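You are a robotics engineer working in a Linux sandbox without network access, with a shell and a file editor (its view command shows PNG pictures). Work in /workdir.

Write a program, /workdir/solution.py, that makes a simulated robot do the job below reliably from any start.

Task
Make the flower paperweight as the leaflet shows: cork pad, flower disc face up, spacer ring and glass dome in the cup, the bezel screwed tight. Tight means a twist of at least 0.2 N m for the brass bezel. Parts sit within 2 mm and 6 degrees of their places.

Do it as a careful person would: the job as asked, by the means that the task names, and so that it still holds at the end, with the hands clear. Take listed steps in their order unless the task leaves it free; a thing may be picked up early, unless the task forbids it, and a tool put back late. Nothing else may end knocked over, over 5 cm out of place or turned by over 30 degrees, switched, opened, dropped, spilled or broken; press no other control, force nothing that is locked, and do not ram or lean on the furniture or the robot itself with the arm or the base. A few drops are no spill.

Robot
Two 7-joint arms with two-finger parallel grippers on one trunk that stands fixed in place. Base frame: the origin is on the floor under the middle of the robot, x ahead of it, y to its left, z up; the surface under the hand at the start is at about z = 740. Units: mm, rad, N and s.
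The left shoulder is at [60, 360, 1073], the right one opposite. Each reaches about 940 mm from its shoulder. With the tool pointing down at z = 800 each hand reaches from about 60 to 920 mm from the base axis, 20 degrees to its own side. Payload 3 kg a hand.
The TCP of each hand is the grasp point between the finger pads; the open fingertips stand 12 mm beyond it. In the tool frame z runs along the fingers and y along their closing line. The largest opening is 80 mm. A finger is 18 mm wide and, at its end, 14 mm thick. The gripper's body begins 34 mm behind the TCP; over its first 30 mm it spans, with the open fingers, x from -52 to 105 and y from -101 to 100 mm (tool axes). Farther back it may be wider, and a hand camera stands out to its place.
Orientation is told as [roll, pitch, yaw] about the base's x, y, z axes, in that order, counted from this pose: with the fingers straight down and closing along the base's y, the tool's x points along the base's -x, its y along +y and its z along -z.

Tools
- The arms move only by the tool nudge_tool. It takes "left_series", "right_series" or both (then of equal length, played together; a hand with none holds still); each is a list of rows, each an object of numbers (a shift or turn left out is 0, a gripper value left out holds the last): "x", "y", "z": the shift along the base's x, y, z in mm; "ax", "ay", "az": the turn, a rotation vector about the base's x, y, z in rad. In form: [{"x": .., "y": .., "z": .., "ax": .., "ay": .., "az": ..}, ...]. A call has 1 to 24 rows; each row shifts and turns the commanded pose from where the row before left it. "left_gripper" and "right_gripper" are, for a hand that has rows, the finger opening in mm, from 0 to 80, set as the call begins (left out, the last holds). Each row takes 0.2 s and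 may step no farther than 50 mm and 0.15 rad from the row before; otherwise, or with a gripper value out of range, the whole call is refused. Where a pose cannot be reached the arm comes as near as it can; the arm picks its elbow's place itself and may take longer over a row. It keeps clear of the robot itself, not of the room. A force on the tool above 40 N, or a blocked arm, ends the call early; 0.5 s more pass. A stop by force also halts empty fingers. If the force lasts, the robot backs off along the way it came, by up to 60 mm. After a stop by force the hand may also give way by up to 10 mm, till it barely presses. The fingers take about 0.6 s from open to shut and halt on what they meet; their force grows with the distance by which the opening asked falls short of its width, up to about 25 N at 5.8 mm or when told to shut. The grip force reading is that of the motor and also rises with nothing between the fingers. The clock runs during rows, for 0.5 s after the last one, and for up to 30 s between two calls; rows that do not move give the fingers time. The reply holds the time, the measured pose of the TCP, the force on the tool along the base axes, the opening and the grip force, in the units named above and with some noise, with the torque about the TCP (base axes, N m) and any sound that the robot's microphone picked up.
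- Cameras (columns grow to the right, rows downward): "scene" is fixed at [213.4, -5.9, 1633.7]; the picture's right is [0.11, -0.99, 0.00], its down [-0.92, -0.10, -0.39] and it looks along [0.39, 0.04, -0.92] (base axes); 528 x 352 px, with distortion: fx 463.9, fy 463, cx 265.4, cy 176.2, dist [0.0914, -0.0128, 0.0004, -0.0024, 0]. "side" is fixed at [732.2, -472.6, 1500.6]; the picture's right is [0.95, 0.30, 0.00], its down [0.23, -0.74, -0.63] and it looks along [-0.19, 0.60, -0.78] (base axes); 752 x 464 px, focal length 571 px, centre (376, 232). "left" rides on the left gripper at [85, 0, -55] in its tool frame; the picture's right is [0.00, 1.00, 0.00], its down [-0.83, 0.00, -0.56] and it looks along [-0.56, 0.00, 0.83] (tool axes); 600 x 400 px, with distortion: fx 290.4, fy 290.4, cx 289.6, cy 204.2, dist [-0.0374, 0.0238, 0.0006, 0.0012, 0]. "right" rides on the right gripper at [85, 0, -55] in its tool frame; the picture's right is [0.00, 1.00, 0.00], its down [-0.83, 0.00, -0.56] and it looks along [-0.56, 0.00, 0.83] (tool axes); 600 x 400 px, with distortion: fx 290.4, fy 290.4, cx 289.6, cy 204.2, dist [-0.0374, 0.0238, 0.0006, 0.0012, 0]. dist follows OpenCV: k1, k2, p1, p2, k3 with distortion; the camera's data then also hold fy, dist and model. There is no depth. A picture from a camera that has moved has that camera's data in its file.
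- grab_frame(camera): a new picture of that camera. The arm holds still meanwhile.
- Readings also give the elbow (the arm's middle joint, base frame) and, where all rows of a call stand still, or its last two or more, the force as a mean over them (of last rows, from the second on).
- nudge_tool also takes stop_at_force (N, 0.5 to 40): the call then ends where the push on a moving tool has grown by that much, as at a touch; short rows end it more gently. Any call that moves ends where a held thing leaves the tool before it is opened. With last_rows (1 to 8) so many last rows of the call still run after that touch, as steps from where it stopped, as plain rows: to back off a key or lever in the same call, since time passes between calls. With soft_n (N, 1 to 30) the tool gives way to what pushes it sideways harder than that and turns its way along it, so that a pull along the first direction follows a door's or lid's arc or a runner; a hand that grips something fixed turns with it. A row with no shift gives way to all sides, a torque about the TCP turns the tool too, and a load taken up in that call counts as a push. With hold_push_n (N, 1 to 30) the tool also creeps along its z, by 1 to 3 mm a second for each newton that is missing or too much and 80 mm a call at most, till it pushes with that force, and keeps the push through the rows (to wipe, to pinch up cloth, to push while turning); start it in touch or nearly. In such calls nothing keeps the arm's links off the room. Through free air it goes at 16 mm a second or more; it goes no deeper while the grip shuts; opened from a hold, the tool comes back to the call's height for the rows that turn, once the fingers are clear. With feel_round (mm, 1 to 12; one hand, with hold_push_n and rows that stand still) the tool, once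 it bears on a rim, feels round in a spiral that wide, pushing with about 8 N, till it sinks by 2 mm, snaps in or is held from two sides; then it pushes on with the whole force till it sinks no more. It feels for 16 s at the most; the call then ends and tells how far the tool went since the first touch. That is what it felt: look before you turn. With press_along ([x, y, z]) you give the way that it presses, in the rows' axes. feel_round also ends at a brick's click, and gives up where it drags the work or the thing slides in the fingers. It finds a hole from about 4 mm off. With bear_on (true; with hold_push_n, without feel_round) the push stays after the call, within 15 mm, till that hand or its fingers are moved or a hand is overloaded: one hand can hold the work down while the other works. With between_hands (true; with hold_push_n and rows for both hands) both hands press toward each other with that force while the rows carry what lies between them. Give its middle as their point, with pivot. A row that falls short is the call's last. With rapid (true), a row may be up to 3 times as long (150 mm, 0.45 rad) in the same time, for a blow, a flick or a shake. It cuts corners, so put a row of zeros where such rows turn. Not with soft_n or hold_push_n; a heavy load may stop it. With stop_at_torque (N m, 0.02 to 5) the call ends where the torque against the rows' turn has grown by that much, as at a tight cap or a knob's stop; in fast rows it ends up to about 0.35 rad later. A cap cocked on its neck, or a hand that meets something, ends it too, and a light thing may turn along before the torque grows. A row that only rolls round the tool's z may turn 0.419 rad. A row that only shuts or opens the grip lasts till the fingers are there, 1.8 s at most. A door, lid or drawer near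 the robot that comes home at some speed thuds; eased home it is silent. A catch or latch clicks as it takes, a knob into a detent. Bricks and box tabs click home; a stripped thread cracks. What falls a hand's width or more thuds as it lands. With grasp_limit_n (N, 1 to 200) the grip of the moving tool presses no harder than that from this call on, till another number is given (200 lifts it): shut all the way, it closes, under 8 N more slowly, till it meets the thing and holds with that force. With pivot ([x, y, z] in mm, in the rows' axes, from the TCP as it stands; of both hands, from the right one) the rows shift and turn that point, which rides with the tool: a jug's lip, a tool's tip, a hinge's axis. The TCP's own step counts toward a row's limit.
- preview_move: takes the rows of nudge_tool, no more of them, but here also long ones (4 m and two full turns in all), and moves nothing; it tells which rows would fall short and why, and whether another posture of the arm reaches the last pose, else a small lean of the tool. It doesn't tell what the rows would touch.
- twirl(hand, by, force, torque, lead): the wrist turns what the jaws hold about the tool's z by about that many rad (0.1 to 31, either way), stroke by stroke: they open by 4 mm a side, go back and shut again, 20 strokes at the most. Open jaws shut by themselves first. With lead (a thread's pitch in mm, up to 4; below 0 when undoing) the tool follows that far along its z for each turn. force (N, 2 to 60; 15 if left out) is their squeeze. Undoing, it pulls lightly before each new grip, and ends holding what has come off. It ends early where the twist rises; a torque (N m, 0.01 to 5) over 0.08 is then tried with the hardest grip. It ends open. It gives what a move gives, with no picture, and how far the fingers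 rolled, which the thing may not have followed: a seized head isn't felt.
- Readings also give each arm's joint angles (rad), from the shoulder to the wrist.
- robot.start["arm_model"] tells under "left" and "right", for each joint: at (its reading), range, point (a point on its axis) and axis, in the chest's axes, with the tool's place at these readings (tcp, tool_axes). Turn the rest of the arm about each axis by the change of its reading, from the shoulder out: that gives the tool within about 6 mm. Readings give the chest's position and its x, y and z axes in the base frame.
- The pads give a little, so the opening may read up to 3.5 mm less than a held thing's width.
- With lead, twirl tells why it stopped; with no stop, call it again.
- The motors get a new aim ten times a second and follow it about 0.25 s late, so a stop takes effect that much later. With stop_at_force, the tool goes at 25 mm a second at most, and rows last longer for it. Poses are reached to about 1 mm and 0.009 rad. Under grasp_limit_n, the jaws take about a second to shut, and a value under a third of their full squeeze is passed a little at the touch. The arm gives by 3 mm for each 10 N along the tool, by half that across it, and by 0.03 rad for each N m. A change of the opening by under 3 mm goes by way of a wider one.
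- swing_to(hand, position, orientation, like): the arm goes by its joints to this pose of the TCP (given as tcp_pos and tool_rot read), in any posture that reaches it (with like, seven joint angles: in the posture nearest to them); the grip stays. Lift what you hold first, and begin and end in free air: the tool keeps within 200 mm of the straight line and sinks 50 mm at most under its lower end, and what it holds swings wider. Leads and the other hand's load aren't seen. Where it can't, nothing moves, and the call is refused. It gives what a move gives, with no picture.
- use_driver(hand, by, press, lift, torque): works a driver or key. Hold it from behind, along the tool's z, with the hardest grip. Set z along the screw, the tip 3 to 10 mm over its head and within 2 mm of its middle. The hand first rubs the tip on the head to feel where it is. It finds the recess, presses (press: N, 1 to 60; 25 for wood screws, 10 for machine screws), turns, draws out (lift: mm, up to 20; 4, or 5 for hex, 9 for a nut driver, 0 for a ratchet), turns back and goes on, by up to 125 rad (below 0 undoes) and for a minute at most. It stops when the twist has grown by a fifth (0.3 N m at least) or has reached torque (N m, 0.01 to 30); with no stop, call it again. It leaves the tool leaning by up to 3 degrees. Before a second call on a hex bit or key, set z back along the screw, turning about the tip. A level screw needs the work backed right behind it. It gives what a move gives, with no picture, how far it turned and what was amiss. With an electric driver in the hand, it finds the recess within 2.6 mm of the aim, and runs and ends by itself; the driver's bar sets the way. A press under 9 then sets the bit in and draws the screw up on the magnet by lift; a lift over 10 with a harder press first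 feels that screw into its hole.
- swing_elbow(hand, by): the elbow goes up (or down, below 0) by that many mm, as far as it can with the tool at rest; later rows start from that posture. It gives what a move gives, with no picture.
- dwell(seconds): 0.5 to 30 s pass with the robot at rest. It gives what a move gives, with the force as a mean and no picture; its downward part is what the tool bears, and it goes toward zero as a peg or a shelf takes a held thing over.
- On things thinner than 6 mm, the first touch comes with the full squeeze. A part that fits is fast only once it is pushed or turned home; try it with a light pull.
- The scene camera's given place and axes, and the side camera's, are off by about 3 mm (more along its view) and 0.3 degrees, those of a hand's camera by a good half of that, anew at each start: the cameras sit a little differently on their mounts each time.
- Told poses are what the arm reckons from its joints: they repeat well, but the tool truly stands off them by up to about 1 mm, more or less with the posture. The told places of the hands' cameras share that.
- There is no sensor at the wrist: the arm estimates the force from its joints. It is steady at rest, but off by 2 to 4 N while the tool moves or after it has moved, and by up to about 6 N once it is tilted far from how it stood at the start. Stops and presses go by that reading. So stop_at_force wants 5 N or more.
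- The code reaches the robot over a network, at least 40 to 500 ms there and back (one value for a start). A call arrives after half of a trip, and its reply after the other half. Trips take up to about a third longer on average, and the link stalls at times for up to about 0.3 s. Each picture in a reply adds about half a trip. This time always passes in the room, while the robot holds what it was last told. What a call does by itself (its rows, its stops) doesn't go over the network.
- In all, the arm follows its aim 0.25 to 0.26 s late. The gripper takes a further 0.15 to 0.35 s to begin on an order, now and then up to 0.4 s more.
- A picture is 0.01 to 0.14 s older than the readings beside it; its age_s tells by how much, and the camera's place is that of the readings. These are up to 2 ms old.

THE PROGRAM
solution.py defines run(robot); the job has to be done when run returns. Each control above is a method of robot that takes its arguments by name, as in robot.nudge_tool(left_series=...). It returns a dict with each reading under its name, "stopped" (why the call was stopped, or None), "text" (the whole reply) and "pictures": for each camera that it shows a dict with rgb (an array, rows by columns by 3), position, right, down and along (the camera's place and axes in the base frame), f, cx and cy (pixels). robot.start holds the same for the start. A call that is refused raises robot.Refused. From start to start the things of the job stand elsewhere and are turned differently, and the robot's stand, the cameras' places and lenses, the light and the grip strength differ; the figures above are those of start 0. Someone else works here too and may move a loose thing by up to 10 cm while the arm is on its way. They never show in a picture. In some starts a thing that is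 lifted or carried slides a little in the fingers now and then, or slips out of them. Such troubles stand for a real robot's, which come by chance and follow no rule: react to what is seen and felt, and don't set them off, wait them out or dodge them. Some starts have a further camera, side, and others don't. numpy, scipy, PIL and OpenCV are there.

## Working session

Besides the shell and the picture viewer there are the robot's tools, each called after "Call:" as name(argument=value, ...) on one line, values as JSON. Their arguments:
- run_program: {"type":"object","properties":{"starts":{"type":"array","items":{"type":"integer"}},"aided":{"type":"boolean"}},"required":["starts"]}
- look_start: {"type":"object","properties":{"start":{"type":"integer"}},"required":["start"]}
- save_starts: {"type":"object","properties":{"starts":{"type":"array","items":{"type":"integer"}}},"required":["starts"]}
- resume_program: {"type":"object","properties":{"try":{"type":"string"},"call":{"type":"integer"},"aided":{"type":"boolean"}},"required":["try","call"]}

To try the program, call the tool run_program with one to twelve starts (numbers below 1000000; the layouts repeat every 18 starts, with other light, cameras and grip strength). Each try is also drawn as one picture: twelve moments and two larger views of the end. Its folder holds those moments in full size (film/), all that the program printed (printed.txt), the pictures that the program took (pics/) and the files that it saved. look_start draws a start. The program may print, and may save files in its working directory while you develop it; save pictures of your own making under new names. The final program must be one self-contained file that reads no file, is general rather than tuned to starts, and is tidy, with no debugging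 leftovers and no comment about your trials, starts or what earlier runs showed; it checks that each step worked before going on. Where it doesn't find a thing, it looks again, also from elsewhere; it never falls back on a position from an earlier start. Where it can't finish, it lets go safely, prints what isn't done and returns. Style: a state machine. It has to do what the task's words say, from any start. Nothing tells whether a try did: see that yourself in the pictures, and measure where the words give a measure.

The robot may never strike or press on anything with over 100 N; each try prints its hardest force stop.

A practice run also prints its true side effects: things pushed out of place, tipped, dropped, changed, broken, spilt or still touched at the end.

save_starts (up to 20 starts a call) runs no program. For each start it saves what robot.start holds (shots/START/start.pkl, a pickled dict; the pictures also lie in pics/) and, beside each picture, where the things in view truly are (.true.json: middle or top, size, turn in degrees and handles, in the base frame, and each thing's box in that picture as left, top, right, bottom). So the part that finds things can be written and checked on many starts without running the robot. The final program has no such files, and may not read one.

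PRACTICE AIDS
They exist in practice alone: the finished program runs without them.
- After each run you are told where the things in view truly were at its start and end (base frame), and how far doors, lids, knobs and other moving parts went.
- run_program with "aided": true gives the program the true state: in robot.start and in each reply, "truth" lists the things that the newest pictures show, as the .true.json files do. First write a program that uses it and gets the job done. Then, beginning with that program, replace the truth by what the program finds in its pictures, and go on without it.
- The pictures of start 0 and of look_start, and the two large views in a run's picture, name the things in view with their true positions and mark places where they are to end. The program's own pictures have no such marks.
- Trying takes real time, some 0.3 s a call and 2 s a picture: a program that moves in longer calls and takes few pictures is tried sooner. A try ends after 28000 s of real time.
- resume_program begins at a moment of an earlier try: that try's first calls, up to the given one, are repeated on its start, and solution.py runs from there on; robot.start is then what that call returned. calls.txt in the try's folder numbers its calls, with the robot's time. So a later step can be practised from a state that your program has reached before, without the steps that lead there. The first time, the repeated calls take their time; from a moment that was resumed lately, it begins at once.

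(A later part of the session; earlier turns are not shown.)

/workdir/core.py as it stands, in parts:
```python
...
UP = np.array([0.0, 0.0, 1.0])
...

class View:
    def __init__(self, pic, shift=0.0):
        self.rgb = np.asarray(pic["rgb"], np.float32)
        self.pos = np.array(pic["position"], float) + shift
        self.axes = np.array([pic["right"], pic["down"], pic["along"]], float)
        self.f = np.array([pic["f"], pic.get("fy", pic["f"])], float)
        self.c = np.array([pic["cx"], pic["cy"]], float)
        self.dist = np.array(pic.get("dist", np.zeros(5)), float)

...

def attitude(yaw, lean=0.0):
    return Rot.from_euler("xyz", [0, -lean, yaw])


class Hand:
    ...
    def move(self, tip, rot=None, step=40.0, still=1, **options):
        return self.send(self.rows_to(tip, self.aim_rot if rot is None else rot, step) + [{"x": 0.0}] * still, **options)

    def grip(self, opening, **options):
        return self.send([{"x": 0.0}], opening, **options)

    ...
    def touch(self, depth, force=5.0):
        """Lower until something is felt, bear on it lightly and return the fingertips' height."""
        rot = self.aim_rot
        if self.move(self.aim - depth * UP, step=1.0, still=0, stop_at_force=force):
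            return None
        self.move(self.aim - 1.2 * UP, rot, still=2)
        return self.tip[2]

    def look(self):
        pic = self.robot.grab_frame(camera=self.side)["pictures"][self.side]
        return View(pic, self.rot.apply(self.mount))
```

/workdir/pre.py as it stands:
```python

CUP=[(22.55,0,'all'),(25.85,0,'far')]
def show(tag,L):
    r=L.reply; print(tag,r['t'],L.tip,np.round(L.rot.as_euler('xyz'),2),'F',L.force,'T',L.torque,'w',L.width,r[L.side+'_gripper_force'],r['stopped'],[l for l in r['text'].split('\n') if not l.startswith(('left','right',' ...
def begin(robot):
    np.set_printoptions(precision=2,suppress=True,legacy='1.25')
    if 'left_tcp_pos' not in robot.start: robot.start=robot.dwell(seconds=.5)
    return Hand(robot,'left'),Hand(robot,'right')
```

Call:
resume_program(try="009_start0", call=134, aided=true)

```text
start 0: the program ran to its end; ended at 425 s after 127 calls; force stops 0; side effects: none; picture: runs/012_start0/film.png
truly, at the start (base frame, mm): marble base middle [630.0, -59.0, 757.0], turned -133.0 degrees; cork pad middle [607.0, 180.0, 754.0], turned -107.0 degrees; flower disc middle [535.0, 202.0, 753.0], turned -107.0 degrees; spacer ring middle [679.0, 157.0, 753.0], turned -107.0 degrees; glass dome middle [672.0, -184.0, 755.0], turned -8.0 degrees; brass bezel middle [529.0, -207.0, 746.0], turned -144.0 degrees; letter t block middle [630.0, -320.0, 752.0], turned -93.0 degrees; letter n block middle [560.0, -385.0, 752.0], turned -92.0 degrees; disc rest middle [607.0, 180.0, 746.0], turned -107.0 degrees; letter h block middle [635.0, -385.0, 752.0], turned -86.0 degrees; fern block middle [706.0, -355.0, 752.0], turned -88.0 degrees; leaflet middle [844.0, 10.0, 873.0], turned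 -90.0 degrees; type chase middle [650.0, -530.0, 747.0], turned -90.0 degrees
truly, at the end (base frame, mm): marble base middle [630.0, -58.0, 757.0], turned -134.0 degrees; glass dome middle [647.0, -41.0, 788.0], turned -8.0 degrees; brass bezel middle [647.0, -41.0, 775.0], turned -142.0 degrees; leaflet middle [844.0, 10.0, 873.0], turned -90.0 degrees; disc rest middle [607.0, 180.0, 746.0], turned -107.0 degrees; letter n block middle [560.0, -385.0, 752.0], turned -92.0 degrees
 782.6 0.03 0.001; 782.5 0.02 0.005; 782.5 0.11 0.002; [ 2.6  1.4 11.6] 43.7 chest axes: [[1.0, 0.0, 0.0002], [0.0, 1.0, -0.0001], [-0.00
[('marble', [630.0, -59.0, 757.0], -133.0), ('glass ', [647.0, -41.0, 788.0], -8.0), ('brass ', [647.0, -42.0, 777.0], -145.0)]
z 782.4 [646.74 -42.39 782.3 ] [-0.4 -0.8 14.8] 0.12 | 782.3 0.08 0.0; 782.1 0.05 0.0; 782.0 0.11 -0.001; 782.0 -0.11 -0.002; [-0.5  0.1 14.8] 44.1 chest axes: [[1.0, 0.0, 0.0003], [0.0, 1.0, 0.0], [-0.0003, 
[('marble', [630.0, -59.0, 757.0], -133.0), ('glass ', [647.0, -41.0, 788.0], -8.0), ('brass ', [647.0, -42.0, 776.0], 124.0)]
z 782.0 [646.56 -42.37 781.9 ] [ 0.8  0.9 12.1] 0.02 | 781.9 -0.01 0.001; 781.8 -0.01 -0.002; 781.7 0.07 0.003; 781.6 -0.01 0.002; [ 2.4  0.1 13.7] 44.1 chest axes: [[1.0, 0.0, 0.0003], [0.0, 1.0, 0.0], [-0.0003, 
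[('marble', [630.0, -59.0, 757.0], -133.0), ('glass ', [647.0, -41.0, 788.0], -8.0), ('brass ', [647.0, -42.0, 776.0], 33.0)]
z 781.7 [647.06 -41.37 781.6 ] [-0.5 -0.5 14.5] 0.01 | 781.6 0.0 0.007; 781.5 0.01 0.005; 781.2 0.02 -0.001; 781.1 0.05 0.006; [-0.3  0.9 14.2] 44.1 chest axes: [[1.0, 0.0, 0.0003], [0.0, 1.0, 0.0], [-0.0003, 
[('marble', [630.0, -59.0, 757.0], -133.0), ('glass ', [647.0, -41.0, 788.0], -8.0), ('brass ', [647.0, -42.0, 776.0], -58.0)]
z 781.2 [646.47 -42.25 781.2 ] [ 0.8  0.9 10.7] -0.2 | 781.1 0.04 0.004; 781.0 0.09 0.001; 781.2 0.0 0.001; 781.1 0.05 0.002; [ 3.6 -2.4 13.6] 44.5 chest axes: [[1.0, 0.0, 0.0002], [0.0, 1.0, 0.0], [-0.0002, 
[('marble', [630.0, -59.0, 757.0], -133.0), ('glass ', [647.0, -41.0, 788.0], -8.0), ('brass ', [647.0, -41.0, 775.0], -130.0)]
z 780.9 [646.63 -42.4  780.8 ] [-1.6 -1.3 13.6] 0.11 | 781.1 0.29 0.005; 781.1 0.09 0.001; 780.9 0.17 0.004; 780.9 0.21 0.004; [ 1.2 -2.6 13. ] 44.5 chest axes: [[1.0, 0.0, 0.0003], [0.0, 1.0, 0.0], [-0.0003, 
[('marble', [630.0, -59.0, 757.0], -133.0), ('glass ', [647.0, -41.0, 788.0], -8.0), ('brass ', [647.0, -41.0, 775.0], -142.0)]
z 781.1 [647.07 -41.78 780.9 ] [-0.7  0.2 12.6] 0.27 | 780.9 0.19 0.009; 781.1 0.23 0.006; 781.1 0.1 0.008; 781.0 0.18 0.002; [ 1.2 -3.8 14.2] 44.1 chest axes: [[1.0, 0.0, 0.0003], [0.0, 1.0, 0.0001], [-0.000
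[('marble', [630.0, -59.0, 757.0], -133.0), ('glass ', [647.0, -41.0, 788.0], -8.0), ('brass ', [647.0, -41.0, 775.0], -142.0)]
z 781.0 [646.45 -42.66 780.8 ] [ 0.2 -0.5 13.4] 0.17 | 780.9 0.17 0.007; 780.9 0.1 0.001; 781.1 0.09 0.008; 781.1 0.15 0.006; [ 0.  -2.  13.2] 44.1 chest axes: [[1.0, 0.0, 0.0003], [0.0, 1.0, 0.0], [-0.0003,
```

```bash
cd /workdir; cut -c1-170 runs/012*/printed.txt | head -7; ls runs/012*/pics | wc -l; tail -30 runs/012*/calls.txt | tr '\n' ';'
```

```text
[('marble', [630.0, -59.0, 757.0], -133.0), ('glass ', [647.0, -41.0, 788.0], -8.0), ('brass ', [647.0, -42.0, 778.0], -141.0)]
z 784.1 [646.67 -42.05 784.  ] [ 0.6  2.3 13.7] -0.04 | 784.0 -0.04 0.002; 783.9 0.04 0.001; 783.7 0.05 -0.001; 783.7 0.02 0.002; [ 2.1 -0.1 12.1] 44.1 chest axes: [[1.0,
[('marble', [630.0, -59.0, 757.0], -133.0), ('glass ', [647.0, -41.0, 788.0], -8.0), ('brass ', [647.0, -42.0, 778.0], 127.0)]
z 783.5 [647.16 -42.14 783.4 ] [-2.  -1.5 13.6] 0.17 | 783.4 0.0 0.002; 783.3 0.14 0.0; 783.4 0.01 -0.001; 783.3 0.01 0.001; [-2.1 -1.7 13.3] 44.5 chest axes: [[1.0, 0.0,
[('marble', [630.0, -59.0, 757.0], -133.0), ('glass ', [647.0, -41.0, 788.0], -8.0), ('brass ', [647.0, -42.0, 777.0], 36.0)]
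z 783.3 [646.49 -42.03 783.3 ] [ 2.8 -0.5 13.2] 0.01 | 783.2 -0.07 0.004; 783.1 0.02 0.001; 783.0 -0.03 -0.003; 782.9 0.12 0.006; [-1.4  0.8 13.5] 44.1 chest axes: [[1.0,
[('marble', [630.0, -59.0, 757.0], -133.0), ('glass ', [647.0, -41.0, 788.0], -8.0), ('brass ', [647.0, -42.0, 777.0], -54.0)]
24
232 373.6 s nudge_tool;233 375.8 s nudge_tool;234 378.0 s nudge_tool;235 379.6 s nudge_tool;236 381.3 s nudge_tool;237 384.5 s nudge_tool;238 384.6 s grab_frame;239 387.3 s nudge_tool;240 388.6 s nudge_tool;241 390.4 s nudge_tool;242 391.6 s nudge_tool;243 393.2 s nudge_tool;244 395.4 s nudge_tool;245 397.6 s nudge_tool;246 399.2 s nudge_tool;247 400.8 s nudge_tool;248 404.1 s nudge_tool;249 404.2 s grab_frame;250 406.8 s nudge_tool;251 408.0 s nudge_tool;252 409.8 s nudge_tool;253 411.0 s nudge_tool;254 412.6 s nudge_tool;255 414.8 s nudge_tool;256 417.1 s nudge_tool;257 418.7 s nudge_tool;258 420.3 s nudge_tool;259 423.5 s nudge_tool;260 424.5 s nudge_tool;261 424.6 s grab_frame;
```

```bash
cd /workdir; cat > exp.py <<'E'
def run(robot):
    O,L=begin(robot)
    c=np.array([646.5,-42.3,774.3])
    L.move(np.r_[c[:2],790]); L.grip(47)
    for push in PUSH:
        L.move(np.r_[c[:2],787],attitude(.5)); 
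        r=robot.grab_frame(camera='right'); print([ (t['name'][:6],t['centre'],t['yaw']) for t in r['truth'] if t['name'] in('marble base','brass bezel','glass dome')])
        z=L.touch(12); 
        for i in range(3):
            L.move(L.aim+np.r_[L.force[:2]*.3,(L.force[2]-push)*.4],attitude(.5),step=2,still=2)
        print('z',round(z,2),L.tip,L.aim,L.force,L.torque[2],end=' | ')
        for y in (.35,.2,.05,-.1,-.25,-.4):
            L.move(L.aim,attitude(y),still=3); print(round(L.tip[2],1),L.torque[2],end='; ')
        print(L.force,L.width,L.reply['stopped'])
        L.move(np.r_[c[:2],787],step=4)
    L.move(np.r_[c[:2],787],attitude(.9)); L.move(L.aim+40*UP); L.look()
PUSH=[30,30,30,30,13,22,30,30,35]
E
cat core.py pre.py exp.py > solution.py; grep grab runs/012*/calls.txt | tail -12 | tr '\n' ';'
```

```text
139 213.4 s grab_frame;150 232.0 s grab_frame;161 250.8 s grab_frame;172 269.5 s grab_frame;183 288.2 s grab_frame;194 307.4 s grab_frame;205 326.7 s grab_frame;216 346.1 s grab_frame;227 365.6 s grab_frame;238 384.6 s grab_frame;249 404.2 s grab_frame;261 424.6 s grab_frame;
```

Call:
resume_program(try="012_start0", call=204, aided=true)

```text
start 0: the program ran to its end; ended at 535 s after 131 calls; force stops 0; side effects: none; picture: runs/013_start0/film.png
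truly, at the start (base frame, mm): marble base middle [630.0, -59.0, 757.0], turned -133.0 degrees; cork pad middle [607.0, 180.0, 754.0], turned -107.0 degrees; flower disc middle [535.0, 202.0, 753.0], turned -107.0 degrees; spacer ring middle [679.0, 157.0, 753.0], turned -107.0 degrees; glass dome middle [672.0, -184.0, 755.0], turned -8.0 degrees; brass bezel middle [529.0, -207.0, 746.0], turned -144.0 degrees; letter t block middle [630.0, -320.0, 752.0], turned -93.0 degrees; letter n block middle [560.0, -385.0, 752.0], turned -92.0 degrees; disc rest middle [607.0, 180.0, 746.0], turned -107.0 degrees; letter h block middle [635.0, -385.0, 752.0], turned -86.0 degrees; fern block middle [706.0, -355.0, 752.0], turned -88.0 degrees; leaflet middle [844.0, 10.0, 873.0], turned -90.0 degrees; type chase middle [650.0, -530.0, 747.0], turned -90.0 degrees
truly, at the end (base frame, mm): marble base middle [630.0, -57.0, 757.0], turned -135.0 degrees; glass dome middle [647.0, -39.0, 788.0], turned -9.0 degrees; brass bezel middle [647.0, -40.0, 775.0], turned -143.0 degrees; leaflet middle [844.0, 10.0, 873.0], turned -90.0 degrees; disc rest middle [607.0, 180.0, 746.0], turned -107.0 degrees; letter n block middle [560.0, -385.0, 752.0], turned -92.0 degrees
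 0.13; 781.4 0.11; 781.4 -0.16; [-1.1  2.6 27.1] 47.1 None
[('marble', [631.0, -59.0, 757.0], -133.0), ('glass ', [647.0, -41.0, 788.0], -8.0), ('brass ', [647.0, -41.0, 776.0], -18.0)]
z 781.3 [646.89 -42.65 781.1 ] [643.24 -44.18 765.22] [-5.4 -3.2 29.4] -0.04 | 781.1 -0.04; 781.1 0.09; 781.0 -0.14; 781.4 0.06; 781.4 0.08; 781.4 0.11; [-4.7 -0.6 29.1] 47.1 None
[('marble', [631.0, -59.0, 757.0], -133.0), ('glass ', [648.0, -41.0, 788.0], -8.0), ('brass ', [647.0, -41.0, 776.0], -70.0)]
z 781.3 [646.73 -42.13 781.2 ] [641.89 -44.94 765.5 ] [-0.3 -0.2 26.9] 0.13 | 781.1 -0.11; 781.1 0.11; 781.1 0.11; 781.1 0.05; 781.1 0.01; 780.7 0.11; [ 3.6  3.4 23.8] 47.1 None
[('marble', [631.0, -59.0, 757.0], -133.0), ('glass ', [647.0, -41.0, 788.0], -8.0), ('brass ', [647.0, -41.0, 775.0], -120.0)]
z 781.0 [646.87 -42.26 780.8 ] [642.22 -44.17 764.42] [-2.3 -0.5 27.1] -0.14 | 780.8 0.29; 780.8 0.36; 781.0 0.28; 781.0 0.44; 780.8 0.31; 781.0 0.27; [ 6.9 -6.1 28.1] 47.1 None
[('marble', [631.0, -58.0, 757.0], -134.0), ('glass ', [647.0, -41.0, 788.0], -8.0), ('brass ', [647.0, -41.0, 775.0], -142.0)]
z 780.9 [646.43 -42.68 780.9 ] [644.28 -43.84 774.46] [ 1.5  0.6 10.5] -0.11 | 780.8 0.25; 780.9 0.18; 781.1 0.31; 781.0 0.06; 781.1 0.18; 780.8 0.14; [ 2.4 -1.4  9.9] 47.1 None
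[('marble', [631.0, -58.0, 757.0], -134.0), ('glass ', [647.0, -40.0, 788.0], -8.0), ('brass ', [647.0, -41.0, 775.0], -142.0)]
z 781.2 [647.15 -41.57 781.1 ] [644.69 -43.17 768.42] [-0.5 -1.  22.3] 0.01 | 780.9 0.25; 781.1 0.26; 781.1 0.38; 780.9 0.32; 780.9 0.35; 781.1 0.34; [ 4.4 -3.4 21.9] 47.5 None
[('marble', [631.0, -58.0, 757.0], -134.0), ('glass ', [647.0, -40.0, 788.0], -8.0), ('brass ', [647.0, -41.0, 775.0], -142.0)]
z 781.1 [647.25 -42.12 781.  ] [642.38 -44.09 764.06] [-2.5 -1.5 28.9] 0.25 | 781.0 0.3; 780.8 0.28; 781.1 0.37; 780.9 0.33; 780.8 0.31; 781.0 0.38; [ 3.5 -6.3 29.3] 47.5 None
[('marble', [630.0, -58.0, 757.0], -134.0), ('glass ', [647.0, -40.0, 788.0], -9.0), ('brass ', [647.0, -40.0, 775.0], -142.0)]
z 781.0 [647.02 -42.24 780.8 ] [642.72 -44.52 764.22] [-3.7 -3.2 29.9] 0.05 | 780.7 0.18; 781.0 0.15; 780.9 0.1; 780.8 0.39; 780.8 0.37; 781.0 0.3; [ 3.  -5.  28.9] 47.5 None
[('marble', [630.0, -57.0, 757.0], -134.0), ('glass ', [647.0, -40.0, 788.0], -9.0), ('brass ', [647.0, -40.0, 775.0], -143.0)]
z 780.9 [646.43 -41.83 780.7 ] [641.13 -44.98 761.56] [-1.9 -0.1 30.2] 0.04 | 780.7 0.39; 780.7 0.34; 780.9 0.42; 780.8 0.37; 780.9 0.45; 780.8 0.26; [ 4.1 -5.  32.6] 47.5 None
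```

```bash
cd /workdir; cut -c1-250 runs/013*/printed.txt | head -8
```

```text
[('marble', [630.0, -59.0, 757.0], -133.0), ('glass ', [647.0, -41.0, 788.0], -8.0), ('brass ', [647.0, -42.0, 776.0], 33.0)]
z 781.6 [646.51 -42.17 781.5 ] [642.42 -43.78 765.74] [-1.2 -1.3 28.4] 0.01 | 781.4 0.06; 781.4 0.06; 781.4 0.02; 781.5 0.13; 781.4 0.11; 781.4 -0.16; [-1.1  2.6 27.1] 47.1 None
[('marble', [631.0, -59.0, 757.0], -133.0), ('glass ', [647.0, -41.0, 788.0], -8.0), ('brass ', [647.0, -41.0, 776.0], -18.0)]
z 781.3 [646.89 -42.65 781.1 ] [643.24 -44.18 765.22] [-5.4 -3.2 29.4] -0.04 | 781.1 -0.04; 781.1 0.09; 781.0 -0.14; 781.4 0.06; 781.4 0.08; 781.4 0.11; [-4.7 -0.6 29.1] 47.1 None
[('marble', [631.0, -59.0, 757.0], -133.0), ('glass ', [648.0, -41.0, 788.0], -8.0), ('brass ', [647.0, -41.0, 776.0], -70.0)]
z 781.3 [646.73 -42.13 781.2 ] [641.89 -44.94 765.5 ] [-0.3 -0.2 26.9] 0.13 | 781.1 -0.11; 781.1 0.11; 781.1 0.11; 781.1 0.05; 781.1 0.01; 780.7 0.11; [ 3.6  3.4 23.8] 47.1 None
[('marble', [631.0, -59.0, 757.0], -133.0), ('glass ', [647.0, -41.0, 788.0], -8.0), ('brass ', [647.0, -41.0, 775.0], -120.0)]
z 781.0 [646.87 -42.26 780.8 ] [642.22 -44.17 764.42] [-2.3 -0.5 27.1] -0.14 | 780.8 0.29; 780.8 0.36; 781.0 0.28; 781.0 0.44; 780.8 0.31; 781.0 0.27; [ 6.9 -6.1 28.1] 47.1 None
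```

```bash
cd /workdir; cat > exp.py <<'E'
def run(robot):
    O,L=begin(robot)
    c=np.array([646.5,-41.,774.3])
    L.move(np.r_[c[:2],790]); L.grip(47)
    for push in PUSH:
        L.move(np.r_[c[:2],787],attitude(0)); 
        z=L.touch(12); 
        for i in range(3):
            L.move(L.aim+np.r_[L.force[:2]*.3,(L.force[2]-push)*.4],attitude(0),step=2,still=2)
        print('z',round(z,2),L.force,L.torque[2],end=' | ')
        for y in (.04,.08,.12,.16,.2):
            L.move(L.aim,attitude(y),still=3); print(L.torque[2],end='; ')
        L.move(np.r_[c[:2],787],step=4)
        r=robot.grab_frame(camera='right'); print([ (t['name'][:6],t['yaw']) for t in r['truth'] if t['name'] in('marble base','brass bezel')])
    L.move(L.aim+40*UP)
PUSH=[8,12,16,20,24,28,32]
E
cat core.py pre.py exp.py > solution.py; tail -4 runs/013*/calls.txt
```

```text
332 530.5 s nudge_tool
333 533.3 s nudge_tool
334 534.3 s nudge_tool
335 534.4 s grab_frame
```

Call:
resume_program(try="013_start0", call=333, aided=true)

```text
start 0: the program ran to its end; ended at 668 s after 94 calls; force stops 0; side effects: none; picture: runs/014_start0/film.png
truly, at the start (base frame, mm): marble base middle [630.0, -59.0, 757.0], turned -133.0 degrees; cork pad middle [607.0, 180.0, 754.0], turned -107.0 degrees; flower disc middle [535.0, 202.0, 753.0], turned -107.0 degrees; spacer ring middle [679.0, 157.0, 753.0], turned -107.0 degrees; glass dome middle [672.0, -184.0, 755.0], turned -8.0 degrees; brass bezel middle [529.0, -207.0, 746.0], turned -144.0 degrees; letter t block middle [630.0, -320.0, 752.0], turned -93.0 degrees; letter n block middle [560.0, -385.0, 752.0], turned -92.0 degrees; disc rest middle [607.0, 180.0, 746.0], turned -107.0 degrees; letter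 h block middle [635.0, -385.0, 752.0], turned -86.0 degrees; fern block middle [706.0, -355.0, 752.0], turned -88.0 degrees; leaflet middle [844.0, 10.0, 873.0], turned -90.0 degrees; type chase middle [650.0, -530.0, 747.0], turned -90.0 degrees
truly, at the end (base frame, mm): marble base middle [632.0, -56.0, 757.0], turned -134.0 degrees; glass dome middle [648.0, -38.0, 788.0], turned -8.0 degrees; brass bezel middle [648.0, -39.0, 775.0], turned -112.0 degrees; leaflet middle [844.0, 10.0, 873.0], turned -90.0 degrees; disc rest middle [607.0, 180.0, 746.0], turned -107.0 degrees
z 781.0 [-0.3  0.4  7.4] 0.1 | 0.0; 0.18; -0.04; 0.0; 0.09; [('marble', -134.0), ('brass ', -143.0)]
z 781.1 [-0.8  0.  10.9] 0.1 | -0.02; -0.12; -0.11; -0.1; 0.02; [('marble', -134.0), ('brass ', -142.0)]
z 781.1 [-1.2 -0.9 15.1] 0.1 | -0.05; -0.16; -0.31; -0.21; -0.06; [('marble', -134.0), ('brass ', -141.0)]
z 781.0 [-1.4 -1.3 19.2] 0.08 | -0.11; -0.08; -0.17; -0.14; -0.24; [('marble', -134.0), ('brass ', -139.0)]
z 781.1 [-2.2 -0.4 21.6] 0.1 | -0.08; -0.17; -0.2; -0.19; -0.25; [('marble', -134.0), ('brass ', -131.0)]
z 781.1 [-1.8 -1.9 26.3] 0.13 | -0.06; -0.17; -0.19; -0.07; -0.08; [('marble', -134.0), ('brass ', -120.0)]
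z 781.2 [-1.5 -1.6 29.2] 0.2 | 0.07; -0.04; -0.01; -0.03; 0.0; [('marble', -134.0), ('brass ', -112.0)]
```

```bash
cd /workdir; cat > exp.py <<'E'
def run(robot):
    O,L=begin(robot)
    c=np.array([647.3,-40.,774.3])
    L.move(np.r_[c[:2],790]); L.grip(47)
    for push in PUSH:
        L.move(np.r_[c[:2],787],attitude(.3)); 
        z=L.touch(12); 
        for i in range(3):
            L.move(L.aim+np.r_[L.force[:2]*.3,(L.force[2]-push)*.4],attitude(.3),step=2,still=2)
        print('z',round(z,2),L.force,L.torque[2],end=' | '); T=[]
        for y in np.arange(.2,-.35,-.1):
            L.move(L.aim+np.r_[L.force[:2]*.15,0],attitude(y),still=3); T.append(L.torque[2])
        print(np.array(T),round(np.mean(T),2),L.force,end='')
        L.move(np.r_[c[:2],787],step=4)
        r=robot.grab_frame(camera='right'); print([ (t['name'][:6],t['yaw']) for t in r['truth'] if t['name'] in('marble base','brass bezel')])
    L.move(L.aim+40*UP)
PUSH=[3,5,7,10,13,17,22,28,34]
E
cat core.py pre.py exp.py > solution.py; tail -2 runs/014*/calls.txt
```

```text
426 666.4 s grab_frame
427 667.5 s nudge_tool
```

Call:
resume_program(try="014_start0", call=427, aided=true)

```text
start 0: the program ran to its end; ended at 850 s after 129 calls; force stops 0; side effects: none; picture: runs/015_start0/film.png
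truly, at the start (base frame, mm): marble base middle [630.0, -59.0, 757.0], turned -133.0 degrees; cork pad middle [607.0, 180.0, 754.0], turned -107.0 degrees; flower disc middle [535.0, 202.0, 753.0], turned -107.0 degrees; spacer ring middle [679.0, 157.0, 753.0], turned -107.0 degrees; glass dome middle [672.0, -184.0, 755.0], turned -8.0 degrees; brass bezel middle [529.0, -207.0, 746.0], turned -144.0 degrees; letter t block middle [630.0, -320.0, 752.0], turned -93.0 degrees; letter n block middle [560.0, -385.0, 752.0], turned -92.0 degrees; disc rest middle [607.0, 180.0, 746.0], turned -107.0 degrees; letter h block middle [635.0, -385.0, 752.0], turned -86.0 degrees; fern block middle [706.0, -355.0, 752.0], turned -88.0 degrees; leaflet middle [844.0, 10.0, 873.0], turned -90.0 degrees; type chase middle [650.0, -530.0, 747.0], turned -90.0 degrees
truly, at the end (base frame, mm): marble base middle [631.0, -55.0, 757.0], turned -135.0 degrees; glass dome middle [648.0, -38.0, 788.0], turned -9.0 degrees; brass bezel middle [648.0, -38.0, 775.0], turned -143.0 degrees; leaflet middle [844.0, 10.0, 873.0], turned -90.0 degrees; disc rest middle [607.0, 180.0, 746.0], turned -107.0 degrees; fern block middle [706.0, -355.0, 752.0], turned -88.0 degrees
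z 781.3 [ 0.  -0.5  3.3] 0.21 | [ 0.   -0.02  0.02  0.02  0.04  0.04] 0.02 [-0.6 -0.6  2. ][('marble', -134.0), ('brass ', -123.0)]
z 781.2 [0.6 1.4 2.9] 0.14 | [0.12 0.15 0.08 0.18 0.05 0.09] 0.11 [-1.7  0.9  1.5][('marble', -134.0), ('brass ', -128.0)]
z 781.0 [-0.8  0.2  6.5] 0.07 | [0.11 0.12 0.14 0.12 0.01 0.19] 0.12 [-0.8  0.   7.9][('marble', -134.0), ('brass ', -135.0)]
z 781.1 [1.1 1.5 8. ] 0.07 | [0.15 0.19 0.24 0.12 0.06 0.17] 0.16 [0.  0.8 8.2][('marble', -134.0), ('brass ', -138.0)]
z 781.1 [ 1.5 -0.2 11.6] 0.11 | [0.2  0.15 0.23 0.22 0.16 0.17] 0.19 [ 1.3 -1.5 12.4][('marble', -134.0), ('brass ', -142.0)]
z 780.9 [-2.5 -1.1 16.6] 0.08 | [0.19 0.36 0.18 0.36 0.25 0.26] 0.27 [-0.1 -1.3 16.7][('marble', -134.0), ('brass ', -142.0)]
z 781.1 [ 0.1 -0.4 19.6] 0.11 | [0.33 0.28 0.31 0.16 0.38 0.28] 0.29 [ 2.3 -2.4 19.6][('marble', -134.0), ('brass ', -143.0)]
z 781.1 [-1.1 -0.1 26.4] 0.04 | [0.22 0.4  0.4  0.46 0.48 0.3 ] 0.38 [ 5.4 -1.4 23.6][('marble', -134.0), ('brass ', -143.0)]
z 780.9 [-2.1 -1.4 31.9] -0.01 | [0.31 0.41 0.36 0.51 0.47 0.3 ] 0.39 [ 4.1 -0.6 30. ][('marble', -135.0), ('brass ', -143.0)]
```

```bash
cd /workdir; mkdir -p src; cat > src/a_head.py <<'E'
"""Assemble the flower paperweight: cork pad, flower disc, spacer ring, glass dome, bezel.

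Parts are found with the hand cameras and gripped with the very ends of the fingers, so that
they can be set into the cup's mouth. The bezel is turned by fingertips that press on its top:
the push pins the loose base to the table, and the fingers slip before anything is strained.
Units are mm, rad and N; places are in the robot's base frame.
"""
from dataclasses import dataclass

import cv2
import numpy as np
from scipy.spatial.transform import Rotation as Rot

UP = np.array([0.0, 0.0, 1.0])
TIP = 12.0  # the fingertips stand this far beyond the TCP
FINGER = 9.0  # half a finger's width
E
cat > src/d_hand.py <<'E'


# ---------------------------------------------------------------- the arms


class Stopped(Exception):
    """A move ended early or fell short."""


def attitude(yaw, lean=0.0):
    """The tool's turn from straight down; with lean the fingers point away from the camera's side."""
    return Rot.from_euler("xyz", [0.0, -lean, yaw])


def wrap(angle):
    return (angle + np.pi) % (2 * np.pi) - np.pi


def at_height(point, z):
    return np.array([point[0], point[1], z], float)


class Hand:
    """One arm, steered by the point between its fingertips, a yaw and a lean."""

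    STILL = {"x": 0.0}

    def __init__(self, robot, side):
        self.robot, self.side = robot, side
        self.sign = 1.0 if side == "left" else -1.0
        joint = robot.start["arm_model"][side]["point"][0]
        self.shoulder = np.add(robot.start["chest position"], joint)
        self.mount = np.zeros(3)  # how far the camera sits from its told place, in the tool's axes
        self.calibrated = False
        self.yaw = 0.0
        self.read(robot.start)
        self.resync()

    def read(self, reply):
        def reading(name):
            return np.array(reply[f"{self.side}_{name}"], float)

        self.rot = Rot.from_euler("xyz", reading("tool_rot"))
        self.tip = reading("tcp_pos") - TIP * self.rot.apply(UP)
        self.force, self.twist = reading("ft_force"), reading("ft_torque")[2]
        self.width = float(reading("width"))
        self.stopped = reply.get("stopped")

    def resync(self):
        _, pitch, yaw = self.rot.as_euler("xyz")
        self.aim, self.aim_rot = self.tip.copy(), self.rot
        self.yaw, self.lean = self.yaw + wrap(yaw - self.yaw), -pitch

    def bearing(self, point):
        return np.arctan2(point[1] - self.shoulder[1], point[0] - self.shoulder[0])

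    def stretch(self, tip, yaw, lean):
        """The distance from the shoulder to the wrist; the arm is straight at 719."""
        axis = np.array([-np.sin(lean) * np.cos(yaw), -np.sin(lean) * np.sin(yaw), np.cos(lean)])
        gap = self.shoulder - (tip + 219.0 * axis)
        return np.hypot(np.linalg.norm(np.cross(gap, axis)) - 88.0, gap @ axis)

    def can_turn(self, tip, yaw):
        return -3.4 <= self.sign * (yaw - self.bearing(tip)) <= 1.6

    def rows_to(self, tip, yaw=None, lean=None, step=40.0):
        start = np.r_[self.aim, self.yaw, self.lean]
        end = np.r_[tip, self.yaw if yaw is None else yaw, self.lean if lean is None else lean]
        change = end - start
        count = int(max(1, np.ceil(np.linalg.norm(change[:3]) / step), np.ceil(np.linalg.norm(change[3:]) / 0.13)))
        rows = []
        for k in range(1, count + 1):
            pose = start + change * k / count
            rot = attitude(*pose[3:])
            shift = pose[:3] - self.aim + TIP * (rot.apply(UP) - self.aim_rot.apply(UP))
            turn = (rot * self.aim_rot.inv()).as_rotvec()
            rows.append(dict(zip(("x", "y", "z", "ax", "ay", "az"), map(float, np.r_[shift, turn]))))
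            self.aim, self.aim_rot = pose[:3], rot
        self.yaw, self.lean = end[3:]
        return rows

    def send(self, rows, opening=None, **options):
        if opening is not None:
            options[f"{self.side}_gripper"] = float(opening)
        for k in range(0, len(rows), 24):
            self.read(self.robot.nudge_tool(**{f"{self.side}_series": rows[k:k + 24]}, **options))
            if self.stopped:
                self.resync()
                raise Stopped(self.stopped)

    def move(self, tip, yaw=None, lean=None, step=40.0, still=1, **options):
        """Go through free air, and make sure of having arrived."""
        for _ in range(2):
            self.send(self.rows_to(tip, yaw, lean, step) + [self.STILL] * still, **options)
            if np.linalg.norm(self.tip - tip) < 3.0 and (self.rot * self.aim_rot.inv()).magnitude() < 0.04:
                return
            yaw, lean = self.yaw, self.lean
            self.resync()
        raise Stopped(f"the {self.side} hand fell short")

    def grip(self, opening, **options):
        self.send([self.STILL], opening, **options)

    def settle(self, tip, within, tries=5):
        """Hop onto a place till the reading agrees; the joints don't follow very small steps."""
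        aim = np.array(tip, float)
        for _ in range(tries):
            hop = self.rows_to(aim + 4 * UP) + [self.STILL] + self.rows_to(aim, step=2.0)
            self.send(hop + [self.STILL] * 2)
            error = self.tip - tip
            if (np.abs(error) <= within).all():
                return
            aim -= 0.7 * np.clip(error, -1.5, 1.5)

    def touch(self, depth, step=1.0):
        """Go down by depth at the most; true if something was met on the way."""
        line = self.aim.copy(), self.aim_rot, self.yaw, self.lean
        try:
            self.send(self.rows_to(self.aim - depth * UP, step=step), stop_at_force=5.0)
        except Stopped as stop:
            if "as much as was asked" not in str(stop):
                raise
            self.aim, self.aim_rot, self.yaw, self.lean = at_height(line[0], self.tip[2]), *line[1:]
            return True
        return False

    def feel_height(self, depth):
        """The height of what lies under the fingertips, or None."""
        if not self.touch(depth):
            return None
        self.send(self.rows_to(self.aim - 1.2 * UP) + [self.STILL] * 2)
        return self.tip[2] - FINGER * abs(np.sin(self.lean))

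    def look(self):
        picture = self.robot.grab_frame(camera=self.side)["pictures"][self.side]
        return View(picture, self.rot.apply(self.mount))
E
python3 - <<'E'
s=open('core.py').read()
a=s.index('class View'); b=s.index('def attitude')
open('src/c_vis0.py','w').write('\n\n'+s[a:b])
E
cat > exp.py <<'E'

def run(robot):
    import pickle
    H={s:Hand(robot,s) for s in('left','right')}
    truth={t['name']:t for t in robot.start['truth']}
    log=[]
    def snap(h,tag):
        r=robot.grab_frame(camera=h.side)
        for t in r['truth']: truth[t['name']]=t
        log.append(dict(tag=tag,side=h.side,pic=r['pictures'][h.side],tip=h.tip.copy(),rot=h.rot.as_matrix(),width=h.width,truth={t['name']:t for t in r['truth']}))
    for x in (555,680):
        for h in H.values():
            h.move([x,170*h.sign,990],0,0,still=2); snap(h,'survey')
    park=lambda h:h.move([450,450*h.sign,990],0,0)
    for h in H.values(): park(h)
    cur=None
    for name in ('flower disc','cork pad','spacer ring','marble base','glass dome','brass bezel'):
        t=truth[name]; c=at_height(t['centre'],t['foot_top_z'][1]+(35 if name!='glass dome' else 20))
        if name=='marble base': y=np.radians(t['yaw']); c[:2]-=24*np.array([np.cos(y),np.sin(y)])
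        h=H['left'] if name[0] in 'fcsm' else min(H.values(),key=lambda h:h.stretch(c,0,0))
        if cur and cur is not h: cur.move(at_height(cur.aim,900)); park(cur)
        yaw=np.radians(truth['disc rest']['yaw']+90) if name[0] in 'fcs' else h.bearing(c)*.7
        lean=next((l for l in (0,.1,.18,.26) if h.stretch(c,yaw,l)<702),.26)
        if cur is not h: h.move(at_height(c,900),yaw,lean)
        else: h.move(at_height(h.aim,825)); h.move(at_height(c,825),yaw,lean)
        h.move(c,opening=64,still=2); snap(h,name); cur=h
        print(name,h.side,lean,round(h.stretch(c,yaw,lean)),np.round(h.tip-c,1),end='; ')
    pickle.dump(log,open('log.pkl','wb'))
E
cat src/a_head.py src/c_vis0.py src/d_hand.py exp.py > solution.py
```

```text
(no output)
```

Call:
run_program(starts=[1,4,7,9,11,12], aided=true)

```text
start 1: the program ran to its end; ended at 50 s after 34 calls; force stops 0; side effects: none; picture: runs/016_start1/film.png
truly, at the start (base frame, mm): marble base middle [686.0, -65.0, 757.0], turned 175.0 degrees; cork pad middle [660.0, 58.0, 754.0], turned -111.0 degrees; flower disc middle [590.0, 85.0, 753.0], turned -111.0 degrees; spacer ring middle [730.0, 32.0, 753.0], turned -111.0 degrees; glass dome middle [564.0, -88.0, 755.0], turned 74.0 degrees; brass bezel middle [605.0, -230.0, 746.0], turned 56.0 degrees; letter t block middle [680.0, -370.0, 752.0], turned -93.0 degrees; letter n block middle [610.0, -435.0, 752.0], turned -92.0 degrees; disc rest middle [660.0, 58.0, 746.0], turned -111.0 degrees; letter h block middle [685.0, -435.0, 752.0], turned -86.0 degrees; fern block middle [756.0, -405.0, 752.0], turned -88.0 degrees
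truly, at the end (base frame, mm): marble base middle [686.0, -65.0, 757.0], turned 175.0 degrees; cork pad middle [660.0, 58.0, 754.0], turned -111.0 degrees; flower disc middle [590.0, 85.0, 753.0], turned -111.0 degrees; spacer ring middle [730.0, 32.0, 753.0], turned -111.0 degrees; glass dome middle [564.0, -88.0, 755.0], turned 74.0 degrees; brass bezel middle [605.0, -230.0, 746.0], turned 56.0 degrees; letter t block middle [680.0, -370.0, 752.0], turned -93.0 degrees; fern block middle [756.0, -405.0, 752.0], turned -88.0 degrees; disc rest middle [660.0, 58.0, 746.0], turned -111.0 degrees; leaflet middle [894.0, -40.0, 873.0], turned -90.0 degrees; type chase middle [700.0, -580.0, 747.0], turned -90.0 degrees
flower disc left 0 513 [-0.5 -0.2  0. ]; cork pad left 0 587 [-0.5 -0.1 -0.3]; spacer ring left 0 661 [-0.6 -0.2 -0.5]; marble base left 0 691 [-0.6 -0.1 -0.5]; glass dome right 0 489 [-0.6 -0.3  0.3]; brass bezel right 0 477 [-0.3 -0.7  0. ];

start 4: the program ran to its end; ended at 41 s after 34 calls; force stops 0; side effects: none; picture: runs/016_start4/film.png
truly, at the start (base frame, mm): marble base middle [788.0, -12.0, 757.0], turned -33.0 degrees; cork pad middle [757.0, 136.0, 754.0], turned -89.0 degrees; flower disc middle [682.0, 134.0, 753.0], turned -89.0 degrees; spacer ring middle [832.0, 137.0, 753.0], turned -89.0 degrees; glass dome middle [801.0, -251.0, 755.0], turned 62.0 degrees; brass bezel middle [687.0, -216.0, 746.0], turned 35.0 degrees; disc rest middle [757.0, 136.0, 746.0], turned -89.0 degrees; letter n block middle [710.0, -385.0, 752.0], turned -92.0 degrees
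truly, at the end (base frame, mm): marble base middle [788.0, -12.0, 757.0], turned -33.0 degrees; cork pad middle [757.0, 136.0, 754.0], turned -89.0 degrees; flower disc middle [682.0, 134.0, 753.0], turned -89.0 degrees; spacer ring middle [832.0, 137.0, 753.0], turned -89.0 degrees; glass dome middle [801.0, -251.0, 755.0], turned 62.0 degrees; brass bezel middle [687.0, -216.0, 746.0], turned 35.0 degrees; letter t block middle [780.0, -320.0, 752.0], turned -93.0 degrees; letter h block middle [785.0, -385.0, 752.0], turned -86.0 degrees; fern block middle [856.0, -355.0, 752.0], turned -88.0 degrees; type chase middle [800.0, -530.0, 747.0], turned -90.0 degrees; disc rest middle [757.0, 136.0, 746.0], turned -89.0 degrees; leaflet middle [994.0, 10.0, 873.0], turned -90.0 degrees; leaflet middle [997.0, -530.0, 873.0], turned -90.0 degrees
flower disc left 0 578 [-0.2  0.5 -0.1]; cork pad left 0 647 [-0.4  0.2  0. ]; spacer ring left 0.1 699 [-0.4  0.5 -0.3]; marble base left 0.1 687 [-0.   0.3  0.2]; glass dome right 0 664 [-0.9  0.2 -0.4]; brass bezel right 0 560 [-0.5 -0.3 -0.5];

start 7: the program ran to its end; ended at 42 s after 34 calls; force stops 0; side effects: none; picture: runs/016_start7/film.png
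truly, at the start (base frame, mm): marble base middle [607.0, 10.0, 757.0], turned 32.0 degrees; cork pad middle [642.0, 161.0, 754.0], turned -89.0 degrees; flower disc middle [567.0, 160.0, 753.0], turned -89.0 degrees; spacer ring middle [717.0, 162.0, 753.0], turned -89.0 degrees; glass dome middle [723.0, -98.0, 755.0], turned 12.0 degrees; brass bezel middle [694.0, -225.0, 746.0], turned 153.0 degrees; letter t block middle [680.0, -320.0, 752.0], turned -93.0 degrees; letter n block middle [610.0, -385.0, 752.0], turned -92.0 degrees; disc rest middle [642.0, 161.0, 746.0], turned -89.0 degrees; letter h block middle [685.0, -385.0, 752.0], turned -86.0 degrees; fern block middle [756.0, -355.0, 752.0], turned -88.0 degrees; leaflet middle [894.0, 10.0, 873.0], turned -90.0 degrees; type chase middle [700.0, -530.0, 747.0], turned -90.0 degrees
truly, at the end (base frame, mm): marble base middle [607.0, 10.0, 757.0], turned 32.0 degrees; cork pad middle [642.0, 161.0, 754.0], turned -89.0 degrees; flower disc middle [567.0, 160.0, 753.0], turned -89.0 degrees; spacer ring middle [717.0, 162.0, 753.0], turned -89.0 degrees; glass dome middle [723.0, -98.0, 755.0], turned 12.0 degrees; brass bezel middle [694.0, -225.0, 746.0], turned 153.0 degrees; letter t block middle [680.0, -320.0, 752.0], turned -93.0 degrees; fern block middle [756.0, -355.0, 752.0], turned -88.0 degrees; letter h block middle [685.0, -385.0, 752.0], turned -86.0 degrees; letter n block middle [610.0, -385.0, 752.0], turned -92.0 degrees; leaflet middle [894.0, 10.0, 873.0], turned -90.0 degrees; type chase middle [700.0, -530.0, 747.0], turned -90.0 degrees; leaflet middle [897.0, -530.0, 873.0], turned -90.0 degrees; disc rest middle [642.0, 161.0, 746.0], turned -89.0 degrees
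flower disc left 0 462 [-1.   0.1  0.1]; cork pad left 0 531 [-0.1  0.3  0. ]; spacer ring left 0 602 [-0.4  0.2  0. ]; marble base left 0 553 [-0.2  0.3  0. ]; glass dome right 0 628 [-0.2 -0.  -0.2]; brass bezel right 0 564 [ 0.5 -0.3 -0.6];

start 9: the program ran to its end; ended at 52 s after 34 calls; force stops 0; side effects: none; picture: runs/016_start9/film.png
truly, at the start (base frame, mm): marble base middle [633.0, 8.0, 757.0], turned -133.0 degrees; cork pad middle [647.0, 174.0, 754.0], turned -88.0 degrees; flower disc middle [572.0, 171.0, 753.0], turned -88.0 degrees; spacer ring middle [722.0, 176.0, 753.0], turned -88.0 degrees; glass dome middle [748.0, -139.0, 755.0], turned -77.0 degrees; brass bezel middle [579.0, -184.0, 746.0], turned -72.0 degrees; disc rest middle [647.0, 174.0, 746.0], turned -88.0 degrees; letter t block middle [680.0, -320.0, 752.0], turned -93.0 degrees; letter n block middle [610.0, -385.0, 752.0], turned -92.0 degrees; letter h block middle [685.0, -385.0, 752.0], turned -86.0 degrees; fern block middle [756.0, -355.0, 752.0], turned -88.0 degrees
truly, at the end (base frame, mm): marble base middle [633.0, 8.0, 757.0], turned -133.0 degrees; cork pad middle [647.0, 174.0, 754.0], turned -88.0 degrees; flower disc middle [572.0, 171.0, 753.0], turned -88.0 degrees; spacer ring middle [722.0, 176.0, 753.0], turned -88.0 degrees; glass dome middle [748.0, -139.0, 755.0], turned -77.0 degrees; brass bezel middle [579.0, -184.0, 746.0], turned -72.0 degrees; letter t block middle [680.0, -320.0, 752.0], turned -93.0 degrees; letter n block middle [610.0, -385.0, 752.0], turned -92.0 degrees; letter h block middle [685.0, -385.0, 752.0], turned -86.0 degrees; fern block middle [756.0, -355.0, 752.0], turned -88.0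 degrees; leaflet middle [894.0, 10.0, 873.0], turned -90.0 degrees; disc rest middle [647.0, 174.0, 746.0], turned -88.0 degrees; type chase middle [700.0, -530.0, 747.0], turned -90.0 degrees
flower disc left 0 462 [-1.2  0.   0.4]; cork pad left 0 531 [-0.6 -0.3  0.6]; spacer ring left 0 602 [-0.7  0.3 -0.1]; marble base left 0 591 [-0.5 -0.   0.3]; glass dome right 0 638 [-1.  -0.5  0.1]; brass bezel right 0 465 [-1.  -0.6 -0.1];

start 11: the program ran to its end; ended at 50 s after 33 calls; force stops 0; side effects: none; picture: runs/016_start11/film.png
truly, at the start (base frame, mm): marble base middle [718.0, -118.0, 757.0], turned -144.0 degrees; cork pad middle [712.0, 200.0, 754.0], turned -76.0 degrees; flower disc middle [639.0, 182.0, 753.0], turned -76.0 degrees; spacer ring middle [785.0, 218.0, 753.0], turned -76.0 degrees; glass dome middle [729.0, 13.0, 755.0], turned -114.0 degrees; brass bezel middle [629.0, 77.0, 746.0], turned 137.0 degrees; letter n block middle [660.0, -335.0, 752.0], turned -92.0 degrees; letter t block middle [730.0, -270.0, 752.0], turned -93.0 degrees; letter h block middle [735.0, -335.0, 752.0], turned -86.0 degrees; disc rest middle [712.0, 200.0, 746.0], turned -76.0 degrees; fern block middle [806.0, -305.0, 752.0], turned -88.0 degrees; type chase middle [750.0, -480.0, 747.0], turned -90.0 degrees
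truly, at the end (base frame, mm): marble base middle [718.0, -118.0, 757.0], turned -144.0 degrees; cork pad middle [712.0, 200.0, 754.0], turned -76.0 degrees; flower disc middle [639.0, 182.0, 753.0], turned -76.0 degrees; spacer ring middle [785.0, 218.0, 753.0], turned -76.0 degrees; glass dome middle [729.0, 13.0, 755.0], turned -114.0 degrees; brass bezel middle [629.0, 77.0, 746.0], turned 137.0 degrees; disc rest middle [712.0, 200.0, 746.0], turned -76.0 degrees; leaflet middle [950.0, 52.0, 873.0], turned -90.0 degrees; letter n block middle [660.0, -335.0, 752.0], turned -92.0 degrees; letter t block middle [730.0, -270.0, 752.0], turned -93.0 degrees; type chase middle [750.0, -480.0, 747.0], turned -90.0 degrees; letter h block middle [735.0, -335.0, 752.0], turned -86.0 degrees; fern block middle [806.0, -305.0, 752.0], turned -88.0 degrees
flower disc left 0 522 [ 0.  -0.4 -0.3]; cork pad left 0 587 [-0.2 -0.3  0.1]; spacer ring left 0 654 [-0.7 -0.4 -0.6]; marble base left 0.18 699 [ 0.  -0.3  0.3]; glass dome left 0 669 [-0.4 -0.2  0.1]; brass bezel left 0 552 [-0.4  0.1  0.1];

start 12: the program ran to its end; ended at 49 s after 34 calls; force stops 0; side effects: none; picture: runs/016_start12/film.png
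truly, at the start (base frame, mm): marble base middle [579.0, -271.0, 757.0], turned -7.0 degrees; cork pad middle [621.0, 63.0, 754.0], turned -69.0 degrees; flower disc middle [550.0, 37.0, 753.0], turned -69.0 degrees; spacer ring middle [691.0, 89.0, 753.0], turned -69.0 degrees; glass dome middle [607.0, -68.0, 755.0], turned 48.0 degrees; brass bezel middle [513.0, -143.0, 746.0], turned -126.0 degrees; disc rest middle [621.0, 63.0, 746.0], turned -69.0 degrees; letter n block middle [560.0, -435.0, 752.0], turned -92.0 degrees; letter h block middle [635.0, -435.0, 752.0], turned -86.0 degrees; letter t block middle [630.0, -370.0, 752.0], turned -93.0 degrees; fern block middle [706.0, -405.0, 752.0], turned -88.0 degrees; leaflet middle [844.0, -40.0, 873.0], turned -90.0 degrees; type chase middle [650.0, -580.0, 747.0], turned -90.0 degrees; leaflet middle [847.0, -580.0, 873.0], turned -90.0 degrees
truly, at the end (base frame, mm): marble base middle [648.0, -288.0, 757.0], turned -6.0 degrees; cork pad middle [621.0, 63.0, 754.0], turned -69.0 degrees; flower disc middle [550.0, 37.0, 753.0], turned -69.0 degrees; spacer ring middle [691.0, 89.0, 753.0], turned -69.0 degrees; glass dome middle [607.0, -68.0, 755.0], turned 48.0 degrees; brass bezel middle [513.0, -143.0, 746.0], turned -126.0 degrees; disc rest middle [621.0, 63.0, 746.0], turned -69.0 degrees; letter t block middle [630.0, -370.0, 752.0], turned -93.0 degrees; letter n block middle [560.0, -435.0, 752.0], turned -92.0 degrees; letter h block middle [635.0, -435.0, 752.0], turned -86.0 degrees; fern block middle [706.0, -405.0, 752.0], turned -88.0 degrees; leaflet middle [844.0, -40.0, 873.0], turned -90.0 degrees
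flower disc left 0 503 [-0.4  0.4  0. ]; cork pad left 0 550 [-0.3  0.5 -0.1]; spacer ring left 0 602 [-0.1  0.1 -0.1]; marble base left 0.1 693 [-0.2  0.5 -0.3]; glass dome right 0 536 [ 0.3 -0.6  0.1]; brass bezel right 0 420 [ 0.3  0.1 -0.3];
```

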